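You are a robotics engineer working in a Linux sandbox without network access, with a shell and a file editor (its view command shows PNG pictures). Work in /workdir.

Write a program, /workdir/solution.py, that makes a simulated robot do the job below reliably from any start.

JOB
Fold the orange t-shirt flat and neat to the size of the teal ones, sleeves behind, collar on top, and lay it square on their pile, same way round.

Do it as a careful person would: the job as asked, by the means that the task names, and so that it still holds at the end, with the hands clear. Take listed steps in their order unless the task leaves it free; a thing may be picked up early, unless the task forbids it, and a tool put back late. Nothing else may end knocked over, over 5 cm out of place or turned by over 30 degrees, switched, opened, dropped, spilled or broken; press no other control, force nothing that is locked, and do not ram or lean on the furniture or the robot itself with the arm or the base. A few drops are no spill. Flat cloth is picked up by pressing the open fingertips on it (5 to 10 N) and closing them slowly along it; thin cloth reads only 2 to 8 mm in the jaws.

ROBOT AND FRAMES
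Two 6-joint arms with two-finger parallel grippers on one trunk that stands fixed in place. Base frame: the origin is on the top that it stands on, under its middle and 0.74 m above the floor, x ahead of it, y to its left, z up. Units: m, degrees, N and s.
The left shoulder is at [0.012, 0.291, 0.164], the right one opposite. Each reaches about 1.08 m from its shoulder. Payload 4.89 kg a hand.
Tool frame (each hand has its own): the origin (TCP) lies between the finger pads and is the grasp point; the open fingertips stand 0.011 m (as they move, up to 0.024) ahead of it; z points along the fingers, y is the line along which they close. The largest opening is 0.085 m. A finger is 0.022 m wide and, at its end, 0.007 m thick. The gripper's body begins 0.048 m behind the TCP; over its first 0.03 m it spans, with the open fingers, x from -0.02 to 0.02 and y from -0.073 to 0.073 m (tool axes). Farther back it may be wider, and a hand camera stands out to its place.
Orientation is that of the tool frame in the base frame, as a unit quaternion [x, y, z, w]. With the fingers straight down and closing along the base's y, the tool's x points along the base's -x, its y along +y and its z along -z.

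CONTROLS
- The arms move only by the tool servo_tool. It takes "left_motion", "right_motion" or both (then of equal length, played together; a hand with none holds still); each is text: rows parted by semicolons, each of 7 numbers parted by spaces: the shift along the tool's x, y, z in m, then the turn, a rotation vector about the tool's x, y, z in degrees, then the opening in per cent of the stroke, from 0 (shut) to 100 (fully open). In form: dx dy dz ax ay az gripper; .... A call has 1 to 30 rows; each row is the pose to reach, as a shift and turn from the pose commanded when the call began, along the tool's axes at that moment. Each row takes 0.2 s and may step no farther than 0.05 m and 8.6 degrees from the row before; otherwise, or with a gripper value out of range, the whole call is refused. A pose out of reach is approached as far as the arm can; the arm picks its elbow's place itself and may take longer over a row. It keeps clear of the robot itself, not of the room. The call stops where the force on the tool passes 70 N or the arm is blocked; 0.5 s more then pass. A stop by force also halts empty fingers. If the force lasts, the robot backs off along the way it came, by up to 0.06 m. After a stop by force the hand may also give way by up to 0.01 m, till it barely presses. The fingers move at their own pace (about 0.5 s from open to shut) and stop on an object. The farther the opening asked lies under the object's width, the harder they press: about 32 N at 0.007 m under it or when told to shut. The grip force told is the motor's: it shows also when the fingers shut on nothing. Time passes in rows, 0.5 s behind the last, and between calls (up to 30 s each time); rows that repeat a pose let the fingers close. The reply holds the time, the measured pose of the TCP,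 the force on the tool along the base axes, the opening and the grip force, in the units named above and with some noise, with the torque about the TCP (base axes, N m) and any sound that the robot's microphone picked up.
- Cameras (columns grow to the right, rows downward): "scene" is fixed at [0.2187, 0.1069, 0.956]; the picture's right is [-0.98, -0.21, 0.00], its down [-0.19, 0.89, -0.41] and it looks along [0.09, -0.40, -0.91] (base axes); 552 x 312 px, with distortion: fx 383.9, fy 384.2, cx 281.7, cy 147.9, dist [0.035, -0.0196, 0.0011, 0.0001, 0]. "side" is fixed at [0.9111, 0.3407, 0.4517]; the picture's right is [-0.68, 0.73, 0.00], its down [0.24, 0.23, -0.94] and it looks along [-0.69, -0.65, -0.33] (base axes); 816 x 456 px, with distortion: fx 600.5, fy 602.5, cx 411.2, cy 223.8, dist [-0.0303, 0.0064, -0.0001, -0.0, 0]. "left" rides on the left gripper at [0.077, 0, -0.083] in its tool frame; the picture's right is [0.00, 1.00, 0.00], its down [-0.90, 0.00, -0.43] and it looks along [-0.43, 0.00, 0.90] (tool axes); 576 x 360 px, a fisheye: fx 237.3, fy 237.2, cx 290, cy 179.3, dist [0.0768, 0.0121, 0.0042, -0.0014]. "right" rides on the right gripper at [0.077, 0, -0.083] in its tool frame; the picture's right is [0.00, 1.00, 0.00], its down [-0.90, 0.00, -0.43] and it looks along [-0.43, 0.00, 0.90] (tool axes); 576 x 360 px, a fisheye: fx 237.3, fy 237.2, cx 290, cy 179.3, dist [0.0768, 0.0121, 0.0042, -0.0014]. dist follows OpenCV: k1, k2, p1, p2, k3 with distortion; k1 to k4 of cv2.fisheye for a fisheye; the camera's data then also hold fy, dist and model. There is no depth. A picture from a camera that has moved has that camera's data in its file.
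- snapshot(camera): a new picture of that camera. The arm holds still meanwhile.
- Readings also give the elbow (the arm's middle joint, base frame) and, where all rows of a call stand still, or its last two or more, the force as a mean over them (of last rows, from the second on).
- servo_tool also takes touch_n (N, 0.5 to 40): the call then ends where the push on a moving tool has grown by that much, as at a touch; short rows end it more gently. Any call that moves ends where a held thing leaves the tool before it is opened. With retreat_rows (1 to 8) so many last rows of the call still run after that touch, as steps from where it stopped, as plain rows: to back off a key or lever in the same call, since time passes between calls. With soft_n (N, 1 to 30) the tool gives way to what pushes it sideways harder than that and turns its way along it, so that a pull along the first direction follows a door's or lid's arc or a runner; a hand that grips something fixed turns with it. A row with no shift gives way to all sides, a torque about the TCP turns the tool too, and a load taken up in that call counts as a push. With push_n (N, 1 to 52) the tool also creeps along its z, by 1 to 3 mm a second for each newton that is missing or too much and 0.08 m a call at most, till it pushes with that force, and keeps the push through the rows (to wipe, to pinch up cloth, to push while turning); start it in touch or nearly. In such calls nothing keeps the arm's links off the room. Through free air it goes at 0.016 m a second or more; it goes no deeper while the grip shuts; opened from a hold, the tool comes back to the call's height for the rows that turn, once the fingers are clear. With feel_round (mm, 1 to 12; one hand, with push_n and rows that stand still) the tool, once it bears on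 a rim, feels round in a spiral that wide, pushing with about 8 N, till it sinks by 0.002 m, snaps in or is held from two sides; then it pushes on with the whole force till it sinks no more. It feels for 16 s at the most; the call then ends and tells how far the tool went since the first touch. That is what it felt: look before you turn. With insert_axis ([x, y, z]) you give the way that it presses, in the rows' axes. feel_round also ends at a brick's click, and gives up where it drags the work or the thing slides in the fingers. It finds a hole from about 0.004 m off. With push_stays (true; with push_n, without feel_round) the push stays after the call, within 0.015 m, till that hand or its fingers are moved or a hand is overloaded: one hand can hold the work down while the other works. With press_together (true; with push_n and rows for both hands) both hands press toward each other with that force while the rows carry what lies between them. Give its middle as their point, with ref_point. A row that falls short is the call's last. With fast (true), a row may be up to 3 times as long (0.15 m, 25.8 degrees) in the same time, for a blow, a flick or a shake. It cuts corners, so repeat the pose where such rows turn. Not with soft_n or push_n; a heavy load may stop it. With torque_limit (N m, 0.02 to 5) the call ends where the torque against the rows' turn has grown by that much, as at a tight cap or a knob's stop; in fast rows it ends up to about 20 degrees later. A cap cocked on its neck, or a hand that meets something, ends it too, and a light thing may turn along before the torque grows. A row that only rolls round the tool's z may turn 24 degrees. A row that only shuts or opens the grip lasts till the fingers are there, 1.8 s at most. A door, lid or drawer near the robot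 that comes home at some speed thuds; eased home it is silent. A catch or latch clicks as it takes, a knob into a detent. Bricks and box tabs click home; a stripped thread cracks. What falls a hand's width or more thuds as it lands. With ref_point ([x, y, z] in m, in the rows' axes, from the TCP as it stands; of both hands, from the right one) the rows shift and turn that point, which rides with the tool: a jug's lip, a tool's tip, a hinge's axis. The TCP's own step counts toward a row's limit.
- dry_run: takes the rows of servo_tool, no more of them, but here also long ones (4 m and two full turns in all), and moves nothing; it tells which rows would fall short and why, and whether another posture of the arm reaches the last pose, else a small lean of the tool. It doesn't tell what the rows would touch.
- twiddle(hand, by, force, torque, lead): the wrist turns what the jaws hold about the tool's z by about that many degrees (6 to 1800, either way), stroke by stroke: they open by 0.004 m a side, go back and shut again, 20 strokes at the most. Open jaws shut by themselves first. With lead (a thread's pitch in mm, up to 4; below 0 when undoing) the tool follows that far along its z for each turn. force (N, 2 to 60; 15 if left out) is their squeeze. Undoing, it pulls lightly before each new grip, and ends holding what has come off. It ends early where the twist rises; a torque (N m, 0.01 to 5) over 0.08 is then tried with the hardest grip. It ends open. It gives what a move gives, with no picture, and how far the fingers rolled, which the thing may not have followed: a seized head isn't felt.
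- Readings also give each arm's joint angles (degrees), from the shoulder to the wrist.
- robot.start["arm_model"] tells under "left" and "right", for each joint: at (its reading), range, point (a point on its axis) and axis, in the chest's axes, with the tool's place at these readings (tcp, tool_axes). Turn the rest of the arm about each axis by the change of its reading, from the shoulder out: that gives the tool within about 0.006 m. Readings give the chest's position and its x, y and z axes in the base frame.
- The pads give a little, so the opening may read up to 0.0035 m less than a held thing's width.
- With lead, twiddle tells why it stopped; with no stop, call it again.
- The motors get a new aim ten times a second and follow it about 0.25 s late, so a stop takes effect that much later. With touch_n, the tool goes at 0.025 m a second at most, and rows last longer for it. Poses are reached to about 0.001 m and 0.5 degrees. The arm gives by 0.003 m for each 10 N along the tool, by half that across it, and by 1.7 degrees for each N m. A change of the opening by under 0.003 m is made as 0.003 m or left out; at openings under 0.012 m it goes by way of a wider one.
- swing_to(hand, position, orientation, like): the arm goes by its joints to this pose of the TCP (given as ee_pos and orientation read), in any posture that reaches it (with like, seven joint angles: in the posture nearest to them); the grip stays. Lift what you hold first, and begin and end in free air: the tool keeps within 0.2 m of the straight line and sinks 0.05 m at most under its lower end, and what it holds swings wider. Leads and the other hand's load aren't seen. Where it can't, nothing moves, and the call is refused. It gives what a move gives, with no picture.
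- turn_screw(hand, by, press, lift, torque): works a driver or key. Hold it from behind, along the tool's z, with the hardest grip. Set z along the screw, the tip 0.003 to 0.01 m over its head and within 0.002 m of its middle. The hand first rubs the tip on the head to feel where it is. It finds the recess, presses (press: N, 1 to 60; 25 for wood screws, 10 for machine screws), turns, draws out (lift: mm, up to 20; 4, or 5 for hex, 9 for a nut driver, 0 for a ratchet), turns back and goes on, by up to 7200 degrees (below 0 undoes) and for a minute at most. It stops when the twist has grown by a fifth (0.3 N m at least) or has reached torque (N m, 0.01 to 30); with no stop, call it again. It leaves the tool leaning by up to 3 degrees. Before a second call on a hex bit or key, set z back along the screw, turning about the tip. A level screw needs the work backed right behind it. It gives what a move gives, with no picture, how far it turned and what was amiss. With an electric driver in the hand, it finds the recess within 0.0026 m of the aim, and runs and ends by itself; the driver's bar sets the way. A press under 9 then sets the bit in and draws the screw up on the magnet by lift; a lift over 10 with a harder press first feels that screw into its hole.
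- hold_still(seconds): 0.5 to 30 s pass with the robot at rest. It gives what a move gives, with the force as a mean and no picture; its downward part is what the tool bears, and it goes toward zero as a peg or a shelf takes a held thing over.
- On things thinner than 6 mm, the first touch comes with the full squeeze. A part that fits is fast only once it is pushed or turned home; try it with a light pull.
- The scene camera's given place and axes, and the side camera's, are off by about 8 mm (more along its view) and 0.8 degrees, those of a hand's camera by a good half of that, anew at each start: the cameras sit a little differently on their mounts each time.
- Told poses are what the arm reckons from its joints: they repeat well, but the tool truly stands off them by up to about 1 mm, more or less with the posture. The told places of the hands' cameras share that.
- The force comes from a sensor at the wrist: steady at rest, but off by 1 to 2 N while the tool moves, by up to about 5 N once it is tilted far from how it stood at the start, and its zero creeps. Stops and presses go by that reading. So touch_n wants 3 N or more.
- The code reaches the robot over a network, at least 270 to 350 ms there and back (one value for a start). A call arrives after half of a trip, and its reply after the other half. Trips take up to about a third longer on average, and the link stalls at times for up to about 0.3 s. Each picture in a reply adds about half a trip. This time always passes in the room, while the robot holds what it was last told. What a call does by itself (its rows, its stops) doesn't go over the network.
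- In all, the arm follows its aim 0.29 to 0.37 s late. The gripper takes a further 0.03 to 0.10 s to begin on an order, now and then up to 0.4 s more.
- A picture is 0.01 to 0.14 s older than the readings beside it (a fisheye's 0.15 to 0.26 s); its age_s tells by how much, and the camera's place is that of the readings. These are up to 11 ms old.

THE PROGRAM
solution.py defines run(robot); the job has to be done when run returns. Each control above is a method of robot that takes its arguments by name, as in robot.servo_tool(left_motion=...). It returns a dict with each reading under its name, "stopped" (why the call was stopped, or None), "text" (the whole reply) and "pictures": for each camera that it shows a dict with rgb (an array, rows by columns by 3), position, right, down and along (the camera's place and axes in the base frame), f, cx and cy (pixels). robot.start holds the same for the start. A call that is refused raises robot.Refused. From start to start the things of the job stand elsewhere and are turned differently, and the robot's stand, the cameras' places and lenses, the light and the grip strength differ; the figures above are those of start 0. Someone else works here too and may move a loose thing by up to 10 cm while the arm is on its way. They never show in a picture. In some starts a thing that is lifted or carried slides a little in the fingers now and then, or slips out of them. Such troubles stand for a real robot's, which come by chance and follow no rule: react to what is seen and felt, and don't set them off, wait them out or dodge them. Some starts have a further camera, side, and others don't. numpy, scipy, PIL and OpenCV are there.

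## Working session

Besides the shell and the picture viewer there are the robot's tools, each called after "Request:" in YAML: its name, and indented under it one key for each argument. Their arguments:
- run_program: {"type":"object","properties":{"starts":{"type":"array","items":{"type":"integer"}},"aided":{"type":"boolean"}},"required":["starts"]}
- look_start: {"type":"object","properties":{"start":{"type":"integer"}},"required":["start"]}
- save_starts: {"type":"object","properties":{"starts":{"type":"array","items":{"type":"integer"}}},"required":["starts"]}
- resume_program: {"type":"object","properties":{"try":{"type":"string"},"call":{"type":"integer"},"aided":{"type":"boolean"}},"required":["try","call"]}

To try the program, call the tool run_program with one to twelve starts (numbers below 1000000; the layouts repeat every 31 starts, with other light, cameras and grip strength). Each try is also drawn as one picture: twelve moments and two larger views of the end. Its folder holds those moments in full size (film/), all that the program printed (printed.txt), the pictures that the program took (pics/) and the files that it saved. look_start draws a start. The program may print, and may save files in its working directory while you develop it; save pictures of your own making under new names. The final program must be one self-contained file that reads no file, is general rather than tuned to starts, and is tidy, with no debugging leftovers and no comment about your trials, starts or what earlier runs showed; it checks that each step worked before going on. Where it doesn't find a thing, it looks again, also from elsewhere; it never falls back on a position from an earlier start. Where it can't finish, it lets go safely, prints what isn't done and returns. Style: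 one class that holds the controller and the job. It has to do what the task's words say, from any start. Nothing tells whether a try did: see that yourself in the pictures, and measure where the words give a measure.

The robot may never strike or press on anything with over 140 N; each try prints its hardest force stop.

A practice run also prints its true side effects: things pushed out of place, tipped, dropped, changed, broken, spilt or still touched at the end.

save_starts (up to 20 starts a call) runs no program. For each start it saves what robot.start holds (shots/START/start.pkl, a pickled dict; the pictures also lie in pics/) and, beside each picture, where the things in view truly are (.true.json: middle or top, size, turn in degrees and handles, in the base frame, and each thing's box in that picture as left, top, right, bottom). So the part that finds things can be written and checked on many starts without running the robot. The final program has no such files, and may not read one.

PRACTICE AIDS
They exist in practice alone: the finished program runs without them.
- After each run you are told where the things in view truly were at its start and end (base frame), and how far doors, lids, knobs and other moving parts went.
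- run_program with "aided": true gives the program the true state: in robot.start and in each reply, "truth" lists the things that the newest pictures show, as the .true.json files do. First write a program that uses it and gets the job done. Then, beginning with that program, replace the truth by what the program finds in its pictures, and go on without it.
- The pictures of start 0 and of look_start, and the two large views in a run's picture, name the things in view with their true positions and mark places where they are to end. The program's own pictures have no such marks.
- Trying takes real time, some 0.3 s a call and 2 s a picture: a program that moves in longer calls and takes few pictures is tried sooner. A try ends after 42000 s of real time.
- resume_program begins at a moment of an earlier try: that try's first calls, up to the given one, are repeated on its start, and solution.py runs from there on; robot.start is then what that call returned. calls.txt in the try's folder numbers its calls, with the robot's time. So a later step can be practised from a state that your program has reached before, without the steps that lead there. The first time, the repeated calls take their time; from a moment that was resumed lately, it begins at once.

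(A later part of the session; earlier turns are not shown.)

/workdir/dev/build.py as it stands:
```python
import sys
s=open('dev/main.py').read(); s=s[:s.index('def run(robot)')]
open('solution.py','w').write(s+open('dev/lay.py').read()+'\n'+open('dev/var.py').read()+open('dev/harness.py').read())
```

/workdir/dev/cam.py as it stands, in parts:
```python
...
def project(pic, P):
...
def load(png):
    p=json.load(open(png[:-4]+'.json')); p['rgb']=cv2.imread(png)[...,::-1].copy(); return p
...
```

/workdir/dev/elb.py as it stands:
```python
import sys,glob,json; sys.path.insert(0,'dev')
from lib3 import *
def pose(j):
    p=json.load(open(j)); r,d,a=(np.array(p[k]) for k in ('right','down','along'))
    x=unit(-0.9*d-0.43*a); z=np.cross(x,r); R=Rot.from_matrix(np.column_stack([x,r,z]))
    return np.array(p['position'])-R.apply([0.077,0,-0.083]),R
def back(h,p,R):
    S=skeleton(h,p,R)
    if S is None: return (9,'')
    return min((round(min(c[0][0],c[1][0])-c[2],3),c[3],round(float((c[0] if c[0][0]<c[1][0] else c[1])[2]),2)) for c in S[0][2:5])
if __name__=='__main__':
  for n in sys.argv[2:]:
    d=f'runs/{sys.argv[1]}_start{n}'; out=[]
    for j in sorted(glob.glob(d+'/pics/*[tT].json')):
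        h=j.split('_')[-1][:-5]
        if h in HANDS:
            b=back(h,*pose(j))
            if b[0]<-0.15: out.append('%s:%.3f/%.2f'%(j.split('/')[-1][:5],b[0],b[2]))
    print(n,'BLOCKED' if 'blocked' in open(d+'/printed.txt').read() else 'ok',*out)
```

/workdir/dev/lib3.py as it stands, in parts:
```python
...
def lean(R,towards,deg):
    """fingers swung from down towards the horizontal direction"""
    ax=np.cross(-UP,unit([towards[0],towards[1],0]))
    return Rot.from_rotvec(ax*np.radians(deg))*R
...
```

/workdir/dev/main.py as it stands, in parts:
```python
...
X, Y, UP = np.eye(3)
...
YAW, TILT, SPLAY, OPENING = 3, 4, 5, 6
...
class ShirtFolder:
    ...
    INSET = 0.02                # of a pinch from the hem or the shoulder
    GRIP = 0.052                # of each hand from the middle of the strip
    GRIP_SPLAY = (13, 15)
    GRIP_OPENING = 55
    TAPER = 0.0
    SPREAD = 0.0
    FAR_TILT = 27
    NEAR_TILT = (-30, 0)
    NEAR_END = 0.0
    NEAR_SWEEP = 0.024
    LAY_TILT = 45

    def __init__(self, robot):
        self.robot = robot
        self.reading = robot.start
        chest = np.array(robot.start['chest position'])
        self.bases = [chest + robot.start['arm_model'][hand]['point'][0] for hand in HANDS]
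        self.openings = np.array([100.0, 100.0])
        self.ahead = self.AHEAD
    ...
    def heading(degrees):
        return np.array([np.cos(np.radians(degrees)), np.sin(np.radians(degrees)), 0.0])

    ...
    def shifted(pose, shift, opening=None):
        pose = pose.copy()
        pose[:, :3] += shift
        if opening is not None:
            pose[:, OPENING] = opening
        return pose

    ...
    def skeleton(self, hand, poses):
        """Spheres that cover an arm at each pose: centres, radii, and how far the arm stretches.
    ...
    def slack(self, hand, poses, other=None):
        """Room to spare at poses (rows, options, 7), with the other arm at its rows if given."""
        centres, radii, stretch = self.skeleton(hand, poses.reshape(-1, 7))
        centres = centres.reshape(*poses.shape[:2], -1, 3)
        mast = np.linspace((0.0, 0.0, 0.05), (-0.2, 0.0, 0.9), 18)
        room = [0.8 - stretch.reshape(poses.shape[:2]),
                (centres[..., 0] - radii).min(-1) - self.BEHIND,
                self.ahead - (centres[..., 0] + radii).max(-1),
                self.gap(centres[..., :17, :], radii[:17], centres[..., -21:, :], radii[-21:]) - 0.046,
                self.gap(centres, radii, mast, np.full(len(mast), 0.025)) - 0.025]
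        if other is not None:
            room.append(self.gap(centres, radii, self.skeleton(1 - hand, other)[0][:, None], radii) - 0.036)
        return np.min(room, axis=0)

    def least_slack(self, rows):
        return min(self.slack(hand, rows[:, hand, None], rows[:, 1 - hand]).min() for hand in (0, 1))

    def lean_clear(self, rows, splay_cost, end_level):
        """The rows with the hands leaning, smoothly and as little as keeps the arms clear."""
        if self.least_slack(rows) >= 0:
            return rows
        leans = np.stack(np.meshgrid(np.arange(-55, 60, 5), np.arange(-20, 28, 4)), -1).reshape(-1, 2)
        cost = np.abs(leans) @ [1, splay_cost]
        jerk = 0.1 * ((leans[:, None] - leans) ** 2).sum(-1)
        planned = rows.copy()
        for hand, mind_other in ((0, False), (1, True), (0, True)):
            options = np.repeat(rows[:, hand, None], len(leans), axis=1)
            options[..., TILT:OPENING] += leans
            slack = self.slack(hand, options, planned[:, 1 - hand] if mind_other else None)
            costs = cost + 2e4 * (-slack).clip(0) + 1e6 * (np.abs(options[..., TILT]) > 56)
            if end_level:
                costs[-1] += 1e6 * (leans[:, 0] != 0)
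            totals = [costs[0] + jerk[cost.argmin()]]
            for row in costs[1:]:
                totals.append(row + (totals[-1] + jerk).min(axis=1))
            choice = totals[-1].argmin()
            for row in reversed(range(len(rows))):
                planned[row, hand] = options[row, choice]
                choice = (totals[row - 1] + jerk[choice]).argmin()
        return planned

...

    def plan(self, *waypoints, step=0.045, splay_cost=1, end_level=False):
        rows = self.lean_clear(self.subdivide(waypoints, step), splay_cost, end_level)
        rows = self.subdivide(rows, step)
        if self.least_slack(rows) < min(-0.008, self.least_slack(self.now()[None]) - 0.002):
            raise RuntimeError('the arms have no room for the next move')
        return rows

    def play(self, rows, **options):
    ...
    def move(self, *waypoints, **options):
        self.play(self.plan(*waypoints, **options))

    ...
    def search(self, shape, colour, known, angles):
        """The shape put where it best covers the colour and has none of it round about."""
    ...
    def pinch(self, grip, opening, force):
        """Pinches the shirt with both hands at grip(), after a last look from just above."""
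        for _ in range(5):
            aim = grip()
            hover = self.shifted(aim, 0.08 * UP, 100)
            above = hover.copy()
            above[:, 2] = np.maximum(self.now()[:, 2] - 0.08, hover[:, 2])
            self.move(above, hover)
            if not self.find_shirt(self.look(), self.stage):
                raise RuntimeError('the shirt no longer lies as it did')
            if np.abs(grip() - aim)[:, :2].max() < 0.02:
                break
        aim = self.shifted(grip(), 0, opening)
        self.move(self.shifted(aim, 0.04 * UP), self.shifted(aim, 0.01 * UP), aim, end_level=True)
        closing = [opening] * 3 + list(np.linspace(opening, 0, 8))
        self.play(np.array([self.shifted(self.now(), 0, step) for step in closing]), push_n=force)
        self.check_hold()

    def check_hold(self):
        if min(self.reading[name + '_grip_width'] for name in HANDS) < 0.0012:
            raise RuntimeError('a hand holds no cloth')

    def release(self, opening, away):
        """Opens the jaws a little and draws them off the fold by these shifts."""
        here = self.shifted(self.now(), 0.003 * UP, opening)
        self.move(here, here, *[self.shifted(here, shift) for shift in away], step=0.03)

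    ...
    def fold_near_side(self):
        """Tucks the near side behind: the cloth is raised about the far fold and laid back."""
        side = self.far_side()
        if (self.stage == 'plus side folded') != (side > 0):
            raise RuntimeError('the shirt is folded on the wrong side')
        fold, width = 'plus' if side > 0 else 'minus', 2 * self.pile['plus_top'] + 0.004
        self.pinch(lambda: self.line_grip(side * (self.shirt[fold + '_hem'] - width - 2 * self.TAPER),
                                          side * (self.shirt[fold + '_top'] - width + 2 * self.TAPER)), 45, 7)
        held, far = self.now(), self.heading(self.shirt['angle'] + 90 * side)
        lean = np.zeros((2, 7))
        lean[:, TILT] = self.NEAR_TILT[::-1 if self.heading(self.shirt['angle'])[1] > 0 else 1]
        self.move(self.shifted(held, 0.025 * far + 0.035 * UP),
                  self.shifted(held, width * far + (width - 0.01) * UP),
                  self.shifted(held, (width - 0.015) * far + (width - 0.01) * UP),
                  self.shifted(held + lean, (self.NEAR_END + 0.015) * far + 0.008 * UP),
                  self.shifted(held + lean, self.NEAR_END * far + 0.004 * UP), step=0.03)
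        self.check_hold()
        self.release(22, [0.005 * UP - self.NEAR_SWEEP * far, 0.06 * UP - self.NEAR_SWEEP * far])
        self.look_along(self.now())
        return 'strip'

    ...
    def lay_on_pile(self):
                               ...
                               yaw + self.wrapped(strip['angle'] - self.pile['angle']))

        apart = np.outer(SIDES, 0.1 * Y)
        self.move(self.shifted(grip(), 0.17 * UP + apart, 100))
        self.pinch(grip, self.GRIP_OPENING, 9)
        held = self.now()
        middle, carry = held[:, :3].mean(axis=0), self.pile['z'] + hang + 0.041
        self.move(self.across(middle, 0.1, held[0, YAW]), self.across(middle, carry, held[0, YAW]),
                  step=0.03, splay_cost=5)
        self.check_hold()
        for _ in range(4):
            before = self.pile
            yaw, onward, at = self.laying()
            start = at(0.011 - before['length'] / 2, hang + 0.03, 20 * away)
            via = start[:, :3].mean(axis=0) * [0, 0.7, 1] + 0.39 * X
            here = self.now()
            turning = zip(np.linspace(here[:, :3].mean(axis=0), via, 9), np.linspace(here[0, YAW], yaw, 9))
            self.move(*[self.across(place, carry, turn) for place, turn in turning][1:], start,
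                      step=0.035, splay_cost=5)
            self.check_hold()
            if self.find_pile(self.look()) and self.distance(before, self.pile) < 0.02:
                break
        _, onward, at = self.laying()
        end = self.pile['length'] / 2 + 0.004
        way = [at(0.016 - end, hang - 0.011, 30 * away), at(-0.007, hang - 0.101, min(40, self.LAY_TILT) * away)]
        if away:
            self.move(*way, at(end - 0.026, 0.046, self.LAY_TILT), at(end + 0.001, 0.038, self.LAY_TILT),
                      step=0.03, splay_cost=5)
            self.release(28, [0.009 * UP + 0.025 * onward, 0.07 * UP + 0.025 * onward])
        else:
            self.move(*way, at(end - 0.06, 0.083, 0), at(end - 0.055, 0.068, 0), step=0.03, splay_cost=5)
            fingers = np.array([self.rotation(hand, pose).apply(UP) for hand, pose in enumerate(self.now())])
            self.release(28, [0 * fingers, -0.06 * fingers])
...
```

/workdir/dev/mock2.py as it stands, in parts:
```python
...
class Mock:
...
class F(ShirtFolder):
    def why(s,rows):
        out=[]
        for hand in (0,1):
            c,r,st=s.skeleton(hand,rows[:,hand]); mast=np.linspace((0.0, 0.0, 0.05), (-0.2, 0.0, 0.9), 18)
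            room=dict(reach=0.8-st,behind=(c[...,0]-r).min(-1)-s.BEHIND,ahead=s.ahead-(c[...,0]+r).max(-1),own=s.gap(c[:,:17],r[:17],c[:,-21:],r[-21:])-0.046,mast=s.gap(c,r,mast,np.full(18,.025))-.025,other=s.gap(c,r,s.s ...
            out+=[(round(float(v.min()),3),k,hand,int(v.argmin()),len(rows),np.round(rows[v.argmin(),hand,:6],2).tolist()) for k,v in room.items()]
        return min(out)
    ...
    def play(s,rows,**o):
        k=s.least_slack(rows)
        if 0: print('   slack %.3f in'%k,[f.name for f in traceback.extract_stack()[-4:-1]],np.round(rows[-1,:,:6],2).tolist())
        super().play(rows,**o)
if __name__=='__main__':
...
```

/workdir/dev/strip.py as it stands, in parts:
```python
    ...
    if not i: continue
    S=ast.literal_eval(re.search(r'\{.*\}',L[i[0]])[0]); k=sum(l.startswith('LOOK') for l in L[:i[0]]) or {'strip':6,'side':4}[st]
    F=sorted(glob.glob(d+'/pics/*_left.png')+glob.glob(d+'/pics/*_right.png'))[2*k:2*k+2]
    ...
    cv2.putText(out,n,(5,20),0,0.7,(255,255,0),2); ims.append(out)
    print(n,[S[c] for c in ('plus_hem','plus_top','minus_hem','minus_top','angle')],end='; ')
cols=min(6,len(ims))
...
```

View /workdir/dev/a.png

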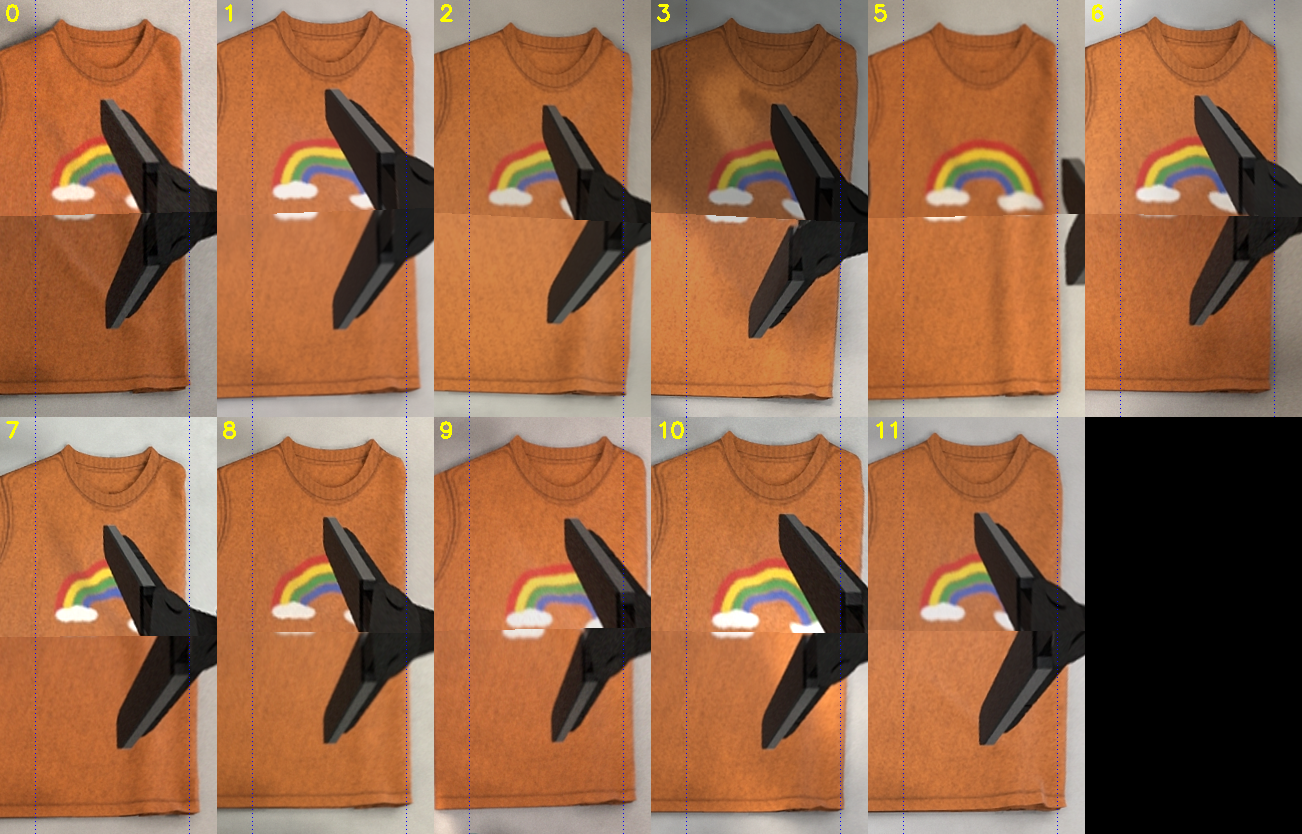

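```bash
cd /workdir; sed -i "s/{'strip':6,'side':4}/{'strip':7,'side':5}/; s/^    print(n,/    0 and print(n,/" dev/strip.py; python dev/strip.py 011 strip 0 1 2 3 5 6 7 8 9 10 11; for n in 0 1 3 6 9; do grep -A1 -m1 'SHIRT strip' runs/011_start$n/log.txt | grep -o "neck \[.*\|'corners.*" | cut -c1-330; done
```

```text
neck [ 0.4   -0.303]
'corners': [[0.304, 0.129, 0.009], [0.299, -0.29, 0.014], [0.468, -0.296, 0.009], [0.476, 0.13, 0.011]], 'top_z': 0.024, 'own_corners': [[0.406, 0.133, 0.002], [0.366, 0.127, 0.002], [0.444, -0.214, 0.005], [0.316, -0.21, 0.001]], 'lies_open': 0.49, 'neck': [0.387, -0.297, 0.002]}
neck [ 0.397 -0.302]
'corners': [[0.282, 0.119, 0.002], [0.3, -0.29, 0.019], [0.475, -0.29, 0.008], [0.476, 0.133, 0.008]], 'top_z': 0.025, 'own_corners': [[0.407, 0.133, 0.002], [0.327, 0.126, 0.002], [0.427, -0.214, 0.005], [0.334, -0.209, 0.001]], 'lies_open': 0.54, 'neck': [0.385, -0.296, 0.002]}
neck [ 0.378 -0.304]
'corners': [[0.289, -0.287, 0.017], [0.455, -0.299, 0.009], [0.488, 0.123, 0.002], [0.309, 0.134, 0.02]], 'top_z': 0.022, 'own_corners': [[0.419, 0.126, 0.002], [0.352, 0.136, 0.002], [0.442, -0.21, 0.006], [0.316, -0.207, 0.001]], 'lies_open': 0.52, 'neck': [0.365, -0.297, 0.002]}
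neck [0.391 0.296]
'corners': [[0.481, -0.135, 0.012], [0.47, 0.286, 0.01], [0.297, 0.279, 0.014], [0.318, -0.14, 0.019]], 'top_z': 0.022, 'own_corners': [[0.363, -0.135, 0.002], [0.407, -0.134, 0.001], [0.329, 0.202, 0.001], [0.433, 0.213, 0.005]], 'lies_open': 0.51, 'neck': [0.382, 0.291, 0.002]}
neck [ 0.372 -0.316]
'corners': [[0.275, 0.115, 0.012], [0.281, -0.304, 0.013], [0.457, -0.302, 0.006], [0.459, 0.115, 0.008]], 'top_z': 0.025, 'own_corners': [[0.39, 0.117, 0.002], [0.334, 0.118, 0.002], [0.43, -0.224, 0.006], [0.313, -0.222, 0.001]], 'lies_open': 0.54, 'neck': [0.359, -0.309, 0.002]}
```

View /workdir/dev/a.png

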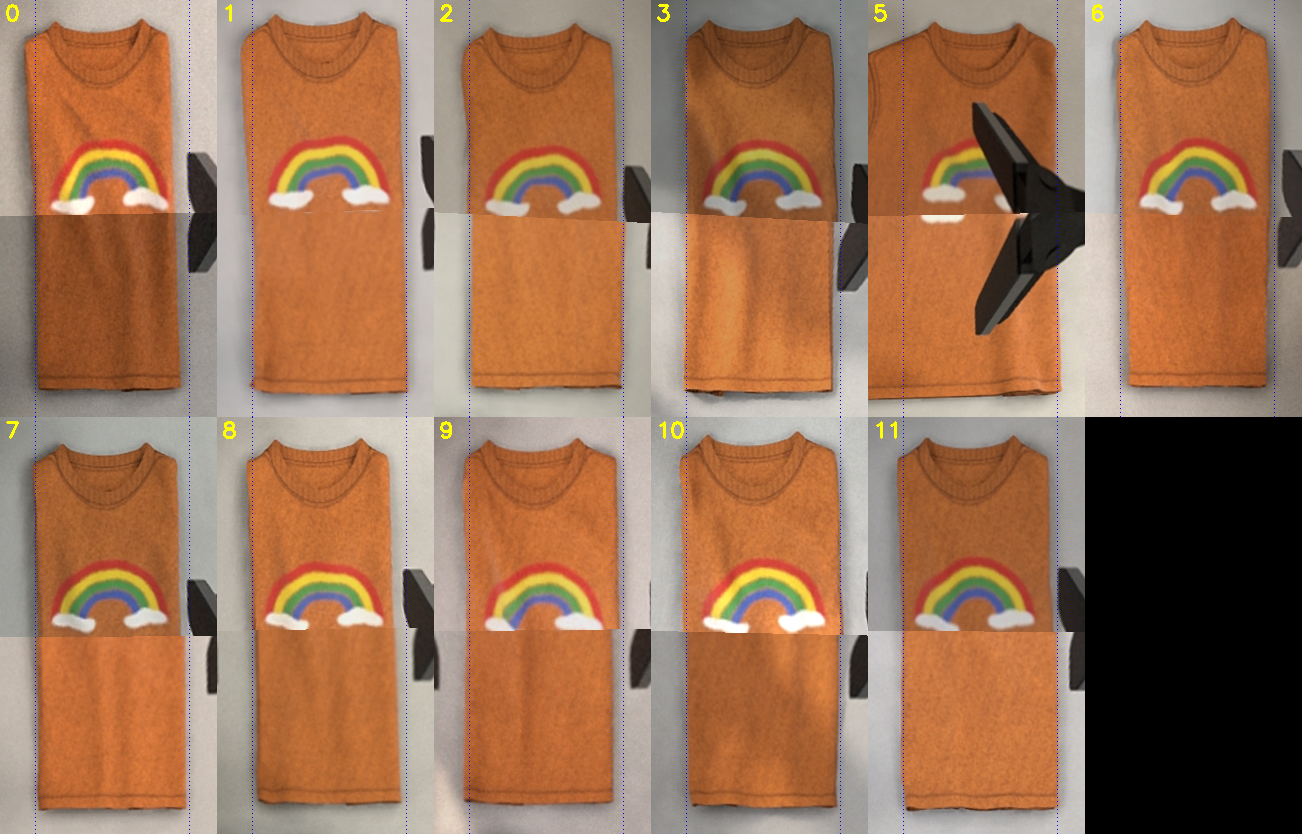

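View /workdir/runs/011_start3/film.png

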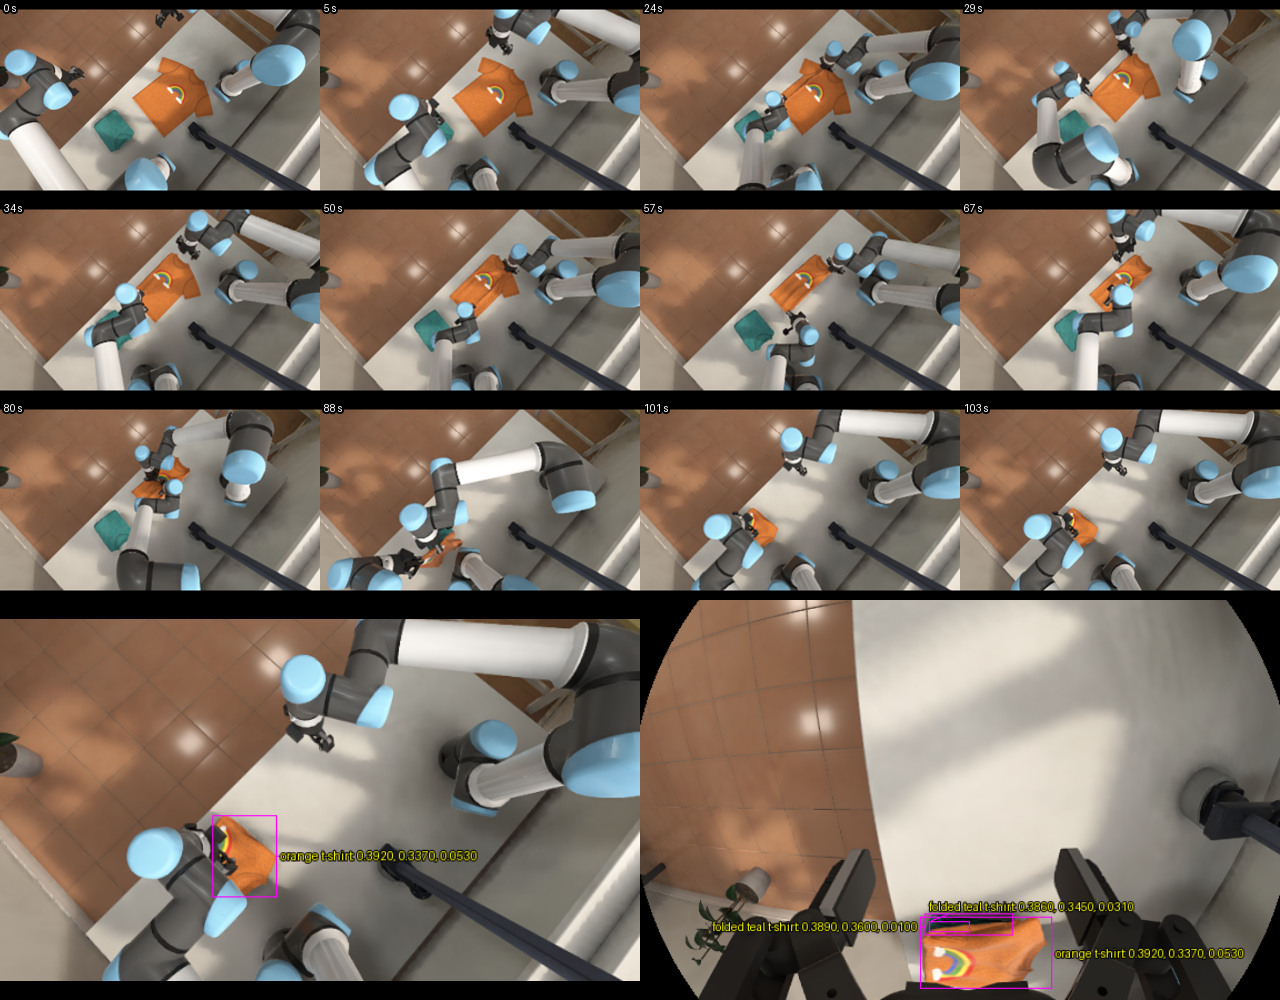

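```bash
cd /workdir; ls runs/011_start3/film; grep -e '^  t' runs/011_start3/log.txt | tail -n 12 | cut -c1-220; grep TRUE runs/011_start3/log.txt | tail -n 1
```

```text
00_0s.png
01_5s.png
02_24s.png
03_29s.png
04_34s.png
05_50s.png
06_57s.png
07_67s.png
08_80s.png
09_88s.png
10_101s.png
11_103s.png
  t58.9 look_along [[0.37, 0.118, 0.2, 89.838, -0.243, 0.081], [0.371, -0.272, 0.2, -89.84, 0.568, -0.404]] w [0.0851, 0.0851] F [[-0.1, 0.2, 0.2], [0.0, 0.0, -0.8]]
  t62.1 view_pile [[0.384, 0.286, 0.26, 90.162, 0.0, 0.162], [0.42, -0.074, 0.26, -90.404, -0.244, -0.404]] w [0.0851, 0.0851] F [[-0.1, -0.3, -0.1], [-0.3, 0.0, -0.5]]
  t67.3 lay_on_pile [[0.334, 0.026, 0.205, 176.557, -0.158, 12.866], [0.439, -0.181, 0.206, -2.961, -0.533, 15.074]] w [0.0851, 0.0851] F [[-0.3, 0.2, 0.3], [-1.0, 0.5, 0.7]]
  t69.1 pinch [[0.334, -0.075, 0.116, 176.544, -0.044, 12.869], [0.438, -0.081, 0.115, -3.781, 0.261, 14.825]] w [0.0851, 0.0851] F [[-0.2, -0.3, 0.7], [-0.6, 0.1, 0.9]]
  t71.8 pinch [[0.337, -0.064, 0.036, 176.544, -0.044, 12.869], [0.44, -0.071, 0.036, -3.37, -0.129, 15.178]] w [0.0471, 0.0471] F [[-0.3, -0.1, 0.8], [-1.2, -0.1, 1.0]]
  t80.2 lay_on_pile [[0.339, -0.065, 0.03, 176.532, 0.063, 13.1], [0.438, -0.07, 0.029, -3.286, -0.381, 14.844]] w [0.0071, 0.0085] F [[-0.2, -0.4, 9.9], [-1.7, 0.6, 10.9]]
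  t83.3 lay_on_pile [[0.335, -0.064, 0.307, 176.544, -0.044, 12.869], [0.44, -0.071, 0.306, -3.34, 0.095, 15.058]] w [0.0069, 0.0071] F [[0.3, 0.0, 0.0], [-1.1, 0.1, -0.3]]
  t88.4 lay_on_pile [[0.295, 0.409, 0.31, 83.102, 19.574, 13.071], [0.283, 0.307, 0.31, -97.317, 20.044, 14.919]] w [0.0064, 0.0069] F [[0.3, -0.2, -0.4], [-0.4, -0.1, 0.5]]
  t93.3 lay_on_pile [[0.507, 0.384, 0.076, 83.147, 45.306, 12.989], [0.496, 0.28, 0.078, -96.528, 45.164, 15.095]] w [0.0064, 0.0064] F [[0.2, 0.0, -0.8], [-2.9, 0.4, 1.7]]
  t95.4 release [[0.532, 0.38, 0.149, 83.025, 45.183, 13.111], [0.521, 0.277, 0.15, -96.551, 45.015, 15.096]] w [0.0244, 0.0237] F [[1.0, 0.4, -0.8], [-2.0, 0.2, 1.6]]
  t96.8 lay_on_pile [[0.536, 0.42, 0.22, 83.061, 45.29, 13.199], [0.516, 0.238, 0.221, -96.706, 45.106, 15.112]] w [0.0851, 0.0851] F [[1.0, 0.2, -0.8], [-1.8, 0.6, 2.1]]
  t100.2 view_pile [[0.387, 0.286, 0.259, 89.838, 0.081, -0.243], [0.422, -0.075, 0.26, -89.838, -0.081, -0.081]] w [0.0851, 0.0851] F [[0.3, -0.2, -0.1], [-0.2, 0.7, -0.3]]
TRUE {'name': 'orange t-shirt', 'centre': [0.384, -0.099, 0.007], 'corners': [[0.289, -0.287, 0.017], [0.455, -0.299, 0.009], [0.488, 0.123, 0.002], [0.309, 0.134, 0.02]], 'top_z': 0.022, 'own_corners': [[0.419, 0.126, 0.002], [0.352, 0.136, 0.002], [0.442, -0.21, 0.006], [0.316, -0.207, 0.001]], 'lies_open': 0.52, 'neck': [0.365, -0.297, 0.002]}
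```

```bash
cd /workdir; python - <<'E'
import sys; sys.path.insert(0,'dev')
from cam import *
from elb import pose
ims=[]
for n in (3,0,1,5,8,9,2,6):
    F=sorted(glob.glob(f'runs/010_start{n}/pics/*_side.png'))
    if len(F)<3: continue
    p=load(F[1]); k=F[1].split('/')[-1][:3]
    L=[f for f in sorted(glob.glob(f'runs/010_start{n}/pics/*_left.png')) if f.split('/')[-1][:3]<=k][-1]
    c=pose(L[:-4]+'.json')[0]+[0.055,0,-0.12]; u,v=project(p,c); r=int(0.19*p['f']/np.linalg.norm(c-p['position']))
    im=cv2.getRectSubPix(p['rgb'],(2*r,2*r),(float(u),float(v))); im=cv2.resize(im,(320,320),interpolation=cv2.INTER_CUBIC); cv2.putText(im,str(n),(5,20),0,0.7,(255,255,0),2); ims.append(im)
while len(ims)%4: ims.append(ims[0]*0)
cv2.imwrite('dev/a.png',np.vstack([np.hstack(ims[i:i+4]) for i in range(0,len(ims),4)])[...,::-1])
E
grep -h RESULT runs/010_*/printed.txt | cut -c1-200
```

```text
RESULT 0 top 0.098 cor [[-0.095, 0.035], [0.037, 0.158], [0.048, -0.096], [0.125, 0.08]] neck [0.055, 0.015] own [[0.055, 0.05], [0.02, -0.067], [0.052, 0.011], [0.026, 0.009]]
RESULT 1 top 0.075 cor [[-0.112, 0.082], [-0.11, -0.085], [0.101, -0.098], [0.101, 0.099]] neck [0.111, -0.002] own [[0.083, 0.048], [0.061, -0.063], [0.063, 0.015], [0.045, -0.026]]
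RESULT 10 top 0.079 cor [[-0.034, 0.191], [0.072, 0.069], [0.101, 0.29], [0.156, 0.129]] neck [0.071, 0.196] own [[0.041, 0.202], [0.057, 0.138], [0.059, 0.204], [0.043, 0.164]]
RESULT 11 top 0.079 cor [[-0.103, -0.08], [-0.1, 0.09], [0.096, 0.104], [0.103, -0.096]] neck [0.114, -0.0] own [[0.061, 0.049], [0.056, -0.023], [0.051, 0.047], [0.049, -0.015]]
RESULT 2 top 0.082 cor [[-0.121, -0.095], [-0.121, 0.084], [0.095, -0.109], [0.096, 0.1]] neck [0.112, -0.01] own [[0.055, 0.071], [0.053, -0.045], [0.04, 0.017], [0.052, -0.011]]
RESULT 3 top 0.076 cor [[-0.11, 0.092], [-0.106, -0.085], [0.099, -0.094], [0.102, 0.096]] neck [0.106, 0.006] own [[0.073, 0.025], [0.06, -0.057], [0.049, 0.044], [0.038, 0.004]]
RESULT 4 top 0.085 cor [[-0.126, 0.083], [-0.112, -0.09], [0.078, 0.104], [0.093, -0.104]] neck [0.101, -0.004] own [[0.052, 0.062], [0.048, -0.072], [0.029, 0.02], [0.048, -0.004]]
RESULT 5 top 0.103 cor [[-0.222, 0.252], [-0.209, 0.366], [-0.092, 0.214], [-0.048, 0.324]] neck [-0.135, 0.362] own [[-0.152, 0.293], [-0.108, 0.253], [-0.134, 0.343], [-0.139, 0.279]]
RESULT 6 top 0.076 cor [[-0.128, 0.091], [-0.122, -0.092], [0.077, 0.097], [0.096, -0.101]] neck [0.098, 0.009] own [[0.048, 0.078], [0.037, -0.029], [0.022, 0.011], [0.035, 0.007]]
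RESULT 7 top 0.085 cor [[0.045, 0.276], [0.137, 0.354], [0.183, 0.08], [0.269, 0.109]] neck [0.175, 0.17] own [[0.09, 0.304], [0.153, 0.138], [0.195, 0.093], [0.103, 0.347]]
RESULT 8 top 0.103 cor [[-0.082, -0.043], [-0.042, 0.121], [0.083, -0.093], [0.12, 0.086]] neck [0.088, 0.021] own [[0.061, 0.068], [0.043, -0.072], [0.066, 0.024], [0.034, 0.016]]
RESULT 9 top 0.069 cor [[-0.098, 0.228], [0.014, 0.096], [0.05, 0.305], [0.113, 0.184]] neck [0.073, 0.215] own [[0.02, 0.214], [0.043, 0.163], [0.045, 0.229], [0.015, 0.174]]
```

View /workdir/dev/a.png

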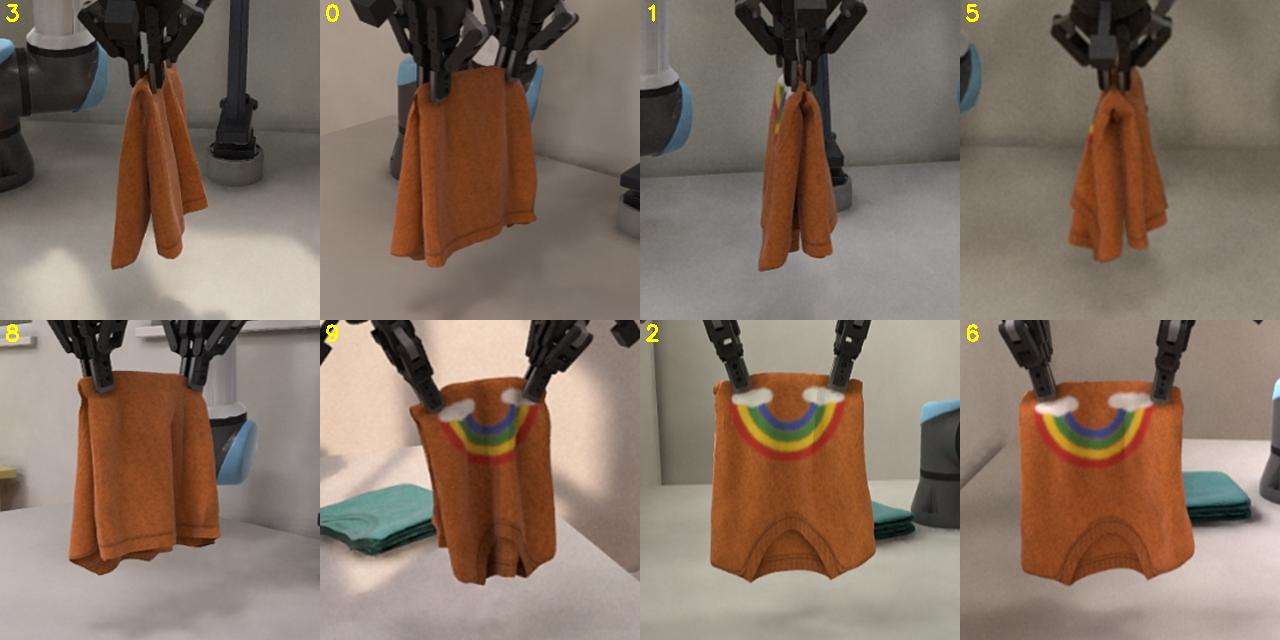

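```bash
cd /workdir; cat > dev/chk.py <<'E'
import sys,re,ast,numpy as np
for n in sys.argv[2:]:
    t=open(f'runs/{sys.argv[1]}_start{n}/log.txt').read(); L=t.split('\n')
    P=[l for l in L if l.startswith('PILEFIT')][-1]; m=re.match(r'PILEFIT \[\s*(\S+)\s+(\S+)\s+(\S+)\s*\] (\S+) (\S+) (\S+) (.*)',P); T=ast.literal_eval(m[7])
    a=T['yaw']+90; u=np.array([np.cos(np.radians(a)),np.sin(np.radians(a))]); v=np.array([-u[1],u[0]]); c=np.array(T['centre'][:2]); e=np.array([float(m[1]),float(m[2])])-c
    print(n,'pile err %.0f %.0f ang %.1f'%(1000*e@u,1000*e@v,(float(m[4])-a+180)%360-180),m[3],m[5],m[6],end=' | ')
    i=max(k for k,l in enumerate(L) if ' release ' in l)
    if 'lay_on_pile' in L[i-1]:
        p=np.array(ast.literal_eval(re.search(r'\[\[.*?\]\]',L[i-1])[0])); print('end',[[round(float((q[:2]-c)@k),3) for k in (u,v)]+[float(q[2]),round(q[4]),round(q[5])] for q in p],end='')
    print(' minmatch',min(re.findall(r'match orange \d+ (\S+)',t)),min(re.findall(r'match teal \d+ (\S+)',t)))
E
python dev/chk.py 011 0 1 2 3 5 6 7 8 9 10 11
```

```text
0 pile err -2 0 ang 0.9 0.03 w0.180 l0.223 | end [[-0.115, -0.055, 0.078, 45, 13], [-0.117, 0.052, 0.078, 45, 15]] minmatch 0.951 0.869
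1 pile err -0 1 ang 0.1 0.029 w0.182 l0.223 | end [[-0.115, -0.053, 0.076, 45, 13], [-0.119, 0.052, 0.077, 45, 15]] minmatch 0.941 0.897
2 pile err 0 1 ang -0.7 0.029 w0.184 l0.222 | end [[-0.059, 0.052, 0.107, 30, 17], [-0.057, -0.052, 0.108, 55, -5]] minmatch 0.948 0.892
3 pile err -1 -1 ang 0.1 0.028 w0.183 l0.223 | end [[-0.115, -0.053, 0.076, 45, 13], [-0.117, 0.051, 0.078, 45, 15]] minmatch 0.948 0.915
5 pile err -1 -0 ang -0.3 0.028 w0.183 l0.224 | end [[-0.12, -0.05, 0.077, 45, 13], [-0.117, 0.053, 0.076, 45, 15]] minmatch 0.950 0.000
6 pile err 1 -0 ang -0.5 0.028 w0.182 l0.223 | end [[-0.06, 0.052, 0.107, 20, 13], [-0.058, -0.052, 0.106, 55, -5]] minmatch 0.954 0.893
7 pile err 0 1 ang 1.0 0.029 w0.181 l0.221 | end [[-0.114, -0.058, 0.078, 45, 13], [-0.117, 0.053, 0.079, 10, 15]] minmatch 0.944 0.909
8 pile err -2 1 ang 0.3 0.028 w0.181 l0.224 | end [[-0.119, -0.05, 0.076, 45, 13], [-0.118, 0.054, 0.077, 45, 15]] minmatch 0.948 0.914
9 pile err 0 0 ang 1.1 0.032 w0.179 l0.219 | end [[-0.114, -0.054, 0.081, 45, 13], [-0.115, 0.049, 0.081, 30, 15]] minmatch 0.945 0.912
10 pile err -2 1 ang 0.6 0.032 w0.180 l0.218 | end [[-0.115, -0.046, 0.08, 45, 16], [-0.116, 0.041, 0.08, 20, 18]] minmatch 0.944 0.919
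11 pile err -1 -4 ang -0.1 0.028 w0.184 l0.224 | end [[-0.119, -0.051, 0.078, 45, 13], [-0.116, 0.045, 0.076, 45, 15]] minmatch 0.953 0.920
```

```bash
cd /workdir; python - <<'E'
import sys; sys.path.insert(0,'dev')
from mock2 import *
f=F(Mock(4)); print(f.bases)
for P in ([[0.308,0.226,0.031,91.6,-30,0,0],[0.322,-0.163,0.032,-88.7,-30,0,0]],[[0.338, 0.226, 0.048, 91.588, -25.923, -1.048,0], [0.322, -0.163, 0.032, -88.723, -30.079, 0.244,0]]):
    P=np.array([P]); print(f.why(P))
    for h in (0,1):
        c,r,st=f.skeleton(h,P[:,h]); D=np.linalg.norm(c[0,:17,None]-c[0,None,20:],axis=-1)-r[:17,None]-r[20:]; 
        print(h,st,[round(float(D[:8,a:b].min()),3) for a,b in ((0,8),(8,12),(12,15),(15,20),(20,29))],[round(float(D[8:,a:b].min()),3) for a,b in ((0,8),(8,12),(12,15),(15,20),(20,29))])
E
grep -e '^  t' runs/011_start0/log.txt | grep near | cut -c1-130;  grep -e '^  t' runs/011_start7/log.txt | grep near | cut -c1-130; ls runs/011_start4; python -c "
import pickle
s=pickle.load(open('shots/4/start.pkl','rb')); print(s['arm_model']['left']['range'])"
```

```text
[array([0.0599, 0.4201, 0.1638]), array([ 0.0599, -0.4199,  0.1638])]
(-0.037, 'own', 0, 0, 1, [0.31, 0.23, 0.03, 91.6, -30.0, 0.0])
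0 [0.11305873] [0.009, 0.01, 0.01, 0.106, 0.143] [0.042, 0.009, 0.009, 0.076, 0.183]
1 [0.17479071] [0.071, 0.072, 0.072, 0.166, 0.193] [0.042, 0.067, 0.067, 0.133, 0.235]
(0.002, 'own', 0, 0, 1, [0.34, 0.23, 0.05, 91.59, -25.92, -1.05])
0 [0.15411426] [0.05, 0.051, 0.051, 0.15, 0.175] [0.042, 0.048, 0.048, 0.13, 0.199]
1 [0.1737746] [0.07, 0.071, 0.071, 0.165, 0.193] [0.042, 0.066, 0.066, 0.132, 0.235]
  t48.9 fold_near_side [[0.309, 0.112, 0.027, 90.325, -0.405, 0.244], [0.307, -0.274, 0.026, -89.595, 0.161, 0.325]] w [0.0056, 0.
  t54.6 fold_near_side [[0.309, 0.112, 0.028, 90.108, -30.077, -0.223], [0.306, -0.274, 0.028, -89.654, -10.054, -3.935]] w [0.003
  t49.7 fold_near_side [[0.308, 0.112, 0.026, 89.514, -0.163, 0.161], [0.308, -0.274, 0.026, -90.648, 0.08, -0.244]] w [0.0055, 0.
  t55.7 fold_near_side [[0.308, 0.112, 0.029, 89.663, -29.92, -0.006], [0.308, -0.274, 0.03, -90.528, -20.058, -16.167]] w [0.0032
calls.txt
film
film.png
log.txt
pics
printed.txt
solution.py
[[-170.0, 170.0], [-95.0, 112.0], [0.0, 0.0], [2.0, 164.0], [-66.0, 273.0], [-170.0, 170.0], [-175.0, 175.0]]
```

```bash
cd /workdir; python - <<'E'
import sys; sys.path.insert(0,'dev')
from mock2 import *
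f=F(Mock(4)); held=np.array([[0.308, 0.225, 0.027, 91.945, -0.082, -0.08,0], [0.308, -0.163, 0.027, -88.542, -0.248, 0.402,0]]); f.now=lambda:held
far=f.heading(1.7); width=0.186; lean=np.zeros((2,7)); lean[:,TILT]=-30; self=f
rows=f.plan(self.shifted(held, 0.025 * far + 0.035 * UP),
                  self.shifted(held, width * far + (width - 0.01) * UP),
                  self.shifted(held, (width - 0.015) * far + (width - 0.01) * UP),
                  self.shifted(held + lean, (self.NEAR_END + 0.015) * far + 0.008 * UP),
                  self.shifted(held + lean, self.NEAR_END * far + 0.004 * UP), step=0.03)
np.set_printoptions(suppress=True,precision=3,linewidth=150)
print(np.c_[rows[:,0,:6],f.slack(0,rows[:,0,None])][-9:])
E
```

```text
[[  0.459   0.229   0.182  91.945  -3.832  -0.08    0.139]
 [  0.44    0.229   0.161  91.945  -7.582  -0.08    0.119]
 [  0.42    0.228   0.14   91.945 -11.332  -0.08    0.104]
 [  0.401   0.228   0.119  91.945 -15.082  -0.08    0.095]
 [  0.381   0.227   0.098  91.945 -18.832  -0.08    0.071]
 [  0.362   0.227   0.077  91.945 -22.582  -0.08    0.038]
 [  0.342   0.226   0.056  91.945 -26.332  -0.08    0.004]
 [  0.323   0.225   0.035  91.945 -25.082  -4.08    0.001]
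 [  0.308   0.225   0.031  91.945 -25.082  -8.08    0.006]]
```

```bash
cd /workdir; cat > dev/st.py <<'E'
import sys,re,ast,numpy as np
# flap reach (from the edge) in the strip, and packet measures
for n in sys.argv[2:]:
    L=open(f'runs/{sys.argv[1]}_start{n}/log.txt').read().split('\n'); print(n,end=' ')
    for st in ('side folded','strip'):
        i=[k for k,l in enumerate(L) if l.startswith('SHIRT') and st in l[:30]]
        if not i: continue
        T=ast.literal_eval(L[i[0]+1][5:]); c=np.array(T['corners']); oc=np.array(T['own_corners']); nk=T['neck']
        hem=c[np.argsort(np.abs(c[:,1]-oc[0,1]))]; h=np.sort(hem[:2,0]); t=np.sort(hem[2:,0]); o=np.sort(oc[:2,0]); sl=np.sort(oc[2:,0])
        f=lambda *a:' '.join('%3.0f'%(1000*x) for x in a)
        if st=='strip': print('| hem w',f(h[1]-h[0]),'flaps n/f',f(o[0]-h[0],h[1]-o[1]),'top',f(nk[0]-t[0],t[1]-nk[0]),'sleeve n/f',f(sl[1]-t[0],t[1]-sl[0]),'z',f(T['top_z']),end=' ')
        else: print('far flap',f(h[1]-o[1]),'top',f(t[1]-nk[0]),end=' ')
    R=[l for l in L if l.startswith('RESULT')]
    if R:
        m=re.match(r'RESULT \S+ top (\S+) cor (\[\[.*?\]\]) neck (\[.*?\]) own (.*)',R[0]); c=np.array(ast.literal_eval(m[2])); nk=ast.literal_eval(m[3]); own=np.array(ast.literal_eval(m[4]))
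        a,b=c[:2][np.argsort(c[:2,1])],c[2:][np.argsort(c[2:,1])]
        print('| fold u',f(*a[:,0]),'v',f(*a[:,1]),'top v',f(*b[:,1]),'neck',f(*nk),'W',f(a[1,1]-a[0,1],b[1,1]-b[0,1]),'hemsep',f(abs(own[0,1]-own[1,1])),'z',m[1],end='')
    print()
E
python dev/st.py 011 0 1 2 3 5 6 7 8 9 10 11
```

```text
0 far flap  59 top  89 | hem w 172 flaps n/f  62  70 top  88  81 sleeve n/f 145 152 z  24 | fold u -112 -112 v -83  83 top v -108 100 neck  95   0 W 166 208 hemsep  81 z 0.083
1 far flap  62 top  88 | hem w 194 flaps n/f  45  69 top  85  90 sleeve n/f 127 141 z  25 | fold u -111 -107 v -85  92 top v -104 112 neck 103  -6 W 177 216 hemsep 133 z 0.08
2 far flap  67 top  94 | hem w 179 flaps n/f  44  70 top  76  96 sleeve n/f 127 143 z  23 | fold u -113 -110 v -97  88 top v -109  85 neck 117 -13 W 185 194 hemsep  68 z 0.082
3 far flap  67 top  89 | hem w 179 flaps n/f  43  69 top  76  90 sleeve n/f 153 139 z  22 | fold u -104 -113 v -86  84 top v -103 122 neck 113  -3 W 170 225 hemsep 134 z 0.077
5 far flap  64 top  88 | hem w 167 flaps n/f  57  69 top  93  86 sleeve n/f 132 156 z  23 | fold u -109 -108 v -78  85 top v -105 107 neck 102   6 W 163 212 hemsep  87 z 0.084
6 far flap  64 top  94 | hem w 163 flaps n/f  45  74 top  85  88 sleeve n/f 136 141 z  22 | fold u -126 -100 v -93  88 top v -122  89 neck 114 -30 W 181 211 hemsep  67 z 0.085
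7 far flap  65 top  88 | hem w 177 flaps n/f  67  68 top  88  90 sleeve n/f 142 152 z  21 | fold u -104 -127 v -89  86 top v -99 108 neck  92  20 W 175 207 hemsep  62 z 0.078
8 far flap  63 top  86 | hem w 179 flaps n/f  43  69 top  87  80 sleeve n/f 143 151 z  23 | fold u -108 -109 v -86  81 top v -104  92 neck  83   1 W 167 196 hemsep  91 z 0.082
9 far flap  66 top  89 | hem w 184 flaps n/f  59  69 top  78  98 sleeve n/f 149 144 z  25 | fold u -107 -116 v -89  82 top v -76 119 neck  98   1 W 171 195 hemsep  82 z 0.083
10 far flap  64 top  89 | hem w 178 flaps n/f  43  69 top  79  91 sleeve n/f 145 132 z  25 | fold u -112 -123 v -92  86 top v -89 100 neck  98   4 W 178 189 hemsep  64 z 0.078
11 far flap  63 top  90 | hem w 178 flaps n/f  50  64 top  89  91 sleeve n/f 157 141 z  24 | fold u -110 -111 v -87  84 top v -105  96 neck 102 -11 W 171 201 hemsep  74 z 0.073
```

```bash
cd /workdir; python - <<'E'
s=open('dev/main.py').read()
old=s[s.index("    def lean_clear"):s.index("            if end_level:")]
new='''    def lean_clear(self, rows, paired, end_level):
        """The rows with the hands leaning, smoothly and as little as keeps the arms clear.

        Paired hands hold the same cloth close together, so they keep their splay and tilt alike.
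        """
        if self.least_slack(rows) >= 0:
            return rows
        leans = np.stack(np.meshgrid(np.arange(-70, 75, 5), np.arange(-20, 28, 4)), -1).reshape(-1, 2)
        cost = np.abs(leans) @ [1, 5 if paired else 1]
        jerk = 0.1 * ((leans[:, None] - leans) ** 2).sum(-1)
        planned = rows.copy()
        for hand, mind_other in ((0, False), (1, False), (0, True), (1, True), (0, True)):
            options = np.repeat(rows[:, hand, None], len(leans), axis=1)
            options[..., TILT:OPENING] += leans
            slack = self.slack(hand, options, planned[:, 1 - hand] if mind_other else None)
            costs = cost + 2e4 * (-slack).clip(0) + 1e6 * (np.abs(options[..., TILT]) > 56)
            if paired and mind_other:
                strain = np.abs(planned[:, :, TILT] - rows[:, :, TILT])
                follows = strain[:, 1 - hand] >= strain[:, hand]
                costs += 8 * follows[:, None] * np.abs(options[..., TILT] - planned[:, 1 - hand, None, TILT])
'''
s=s.replace(old,new)
s=s.replace("step=0.045, splay_cost=1, end_level=False","step=0.045, paired=False, end_level=False").replace("step), splay_cost, end_level)","step), paired, end_level)").replace("splay_cost=5","paired=True")
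s=s.replace("radii[-21:]) - 0.046","radii[-21:]) - 0.05").replace("min(-0.008, self","min(-0.012, self")
old=s[s.index("        lean = np.zeros((2, 7))\n"):s.index("        self.check_hold()\n        self.release(22, [0.005")]
new='''        order = -1 if self.heading(self.shirt['angle'])[1] > 0 else 1
        leaning = held.copy()
        leaning[:, TILT] = self.NEAR_TILT[::order]
        self.move(self.shifted(held, 0.025 * far + 0.035 * UP),
                  self.shifted(leaning, width * far + (width - 0.01) * UP),
                  self.shifted(leaning, (width - 0.015) * far + (width - 0.01) * UP),
                  self.shifted(leaning, 0.09 * far + np.outer(self.NEAR_MID[::order], UP)),
                  self.shifted(leaning, (self.NEAR_END + 0.015) * far + 0.008 * UP),
                  self.shifted(leaning, self.NEAR_END * far + 0.004 * UP), step=0.03)
'''
s=s.replace(old,new)
s=s.replace("    NEAR_END = 0.0\n    NEAR_SWEEP = 0.024\n","    NEAR_END = 0.003\n    NEAR_MID = (0.088, 0.088)\n    NEAR_SWEEP = 0.02\n    LAY_BACK = 0.0\n")
s=s.replace("at(0.011 - before['length'] / 2,","at(0.011 - self.LAY_BACK - before['length'] / 2,").replace("[at(0.016 - end, hang - 0.011, 30 * away), at(-0.007, hang","[at(0.016 - self.LAY_BACK - end, hang - 0.011, 30 * away), at(-0.007 - self.LAY_BACK / 2, hang")
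open('dev/main.py','w').write(s)
s=open('dev/mock2.py').read()
s=s.replace("-0.046,mast","-0.05,mast")
s=s.replace("        super().play(rows,**o)","        if s.robot.hold and s.robot.pinches==3 and rows[-1,0,2]<0.15 and 'push_n' not in o: print('      lay',[np.round(rows[k,:,4:6]).astype(int).tolist() for k in (0,len(rows)//2,-3,-1)])\n        super().play(rows,**o)")
open('dev/mock2.py','w').write(s)
E
python dev/mock2.py 0 2 4 6 7 9 10 14 18 | cut -c1-190
```

```text
      lay [[[25, 13], [25, 15]], [[40, 13], [40, 15]], [[44, 13], [44, 15]], [[45, 13], [45, 15]]]
0 ok t 66 calls 25 snaps 22 cpu 5
      lay [[[0, 13], [0, 15]], [[18, 13], [18, 18]], [[45, 13], [45, 7]], [[55, 13], [55, 3]]]
      lay [[[55, 13], [55, 3]], [[55, 13], [55, 3]], [[55, 13], [55, 3]], [[55, 13], [55, 3]]]
2 ok t 65 calls 25 snaps 22 cpu 5
      lay [[[0, 13], [0, 15]], [[5, 13], [5, 15]], [[25, 13], [25, 13]], [[35, 13], [35, 11]]]
4 ok t 65 calls 25 snaps 22 cpu 7
      lay [[[0, 13], [0, 15]], [[10, 13], [10, 15]], [[40, 13], [40, 10]], [[50, 13], [50, 15]]]
6 ok t 66 calls 25 snaps 22 cpu 6
      lay [[[25, 13], [25, 15]], [[35, 13], [35, 15]], [[24, 13], [24, 15]], [[15, 13], [15, 15]]]
7 ok t 66 calls 25 snaps 22 cpu 10
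      lay [[[40, 13], [40, 15]], [[40, 13], [40, 15]], [[44, 13], [44, 15]], [[35, 13], [35, 15]]]
9 ok t 66 calls 25 snaps 22 cpu 8
      lay [[[30, 13], [30, 15]], [[40, 13], [40, 15]], [[29, 13], [29, 15]], [[20, 13], [20, 15]]]
10 ok t 66 calls 25 snaps 22 cpu 8
      lay [[[25, 13], [25, 15]], [[40, 13], [40, 15]], [[44, 13], [44, 15]], [[45, 13], [45, 15]]]
14 ok t 66 calls 25 snaps 22 cpu 5
      lay [[[12, 13], [12, 15]], [[5, 13], [5, 15]], [[-6, 13], [-6, 15]], [[-15, 13], [-15, 15]]]
18 ok t 70 calls 26 snaps 24 cpu 11
```

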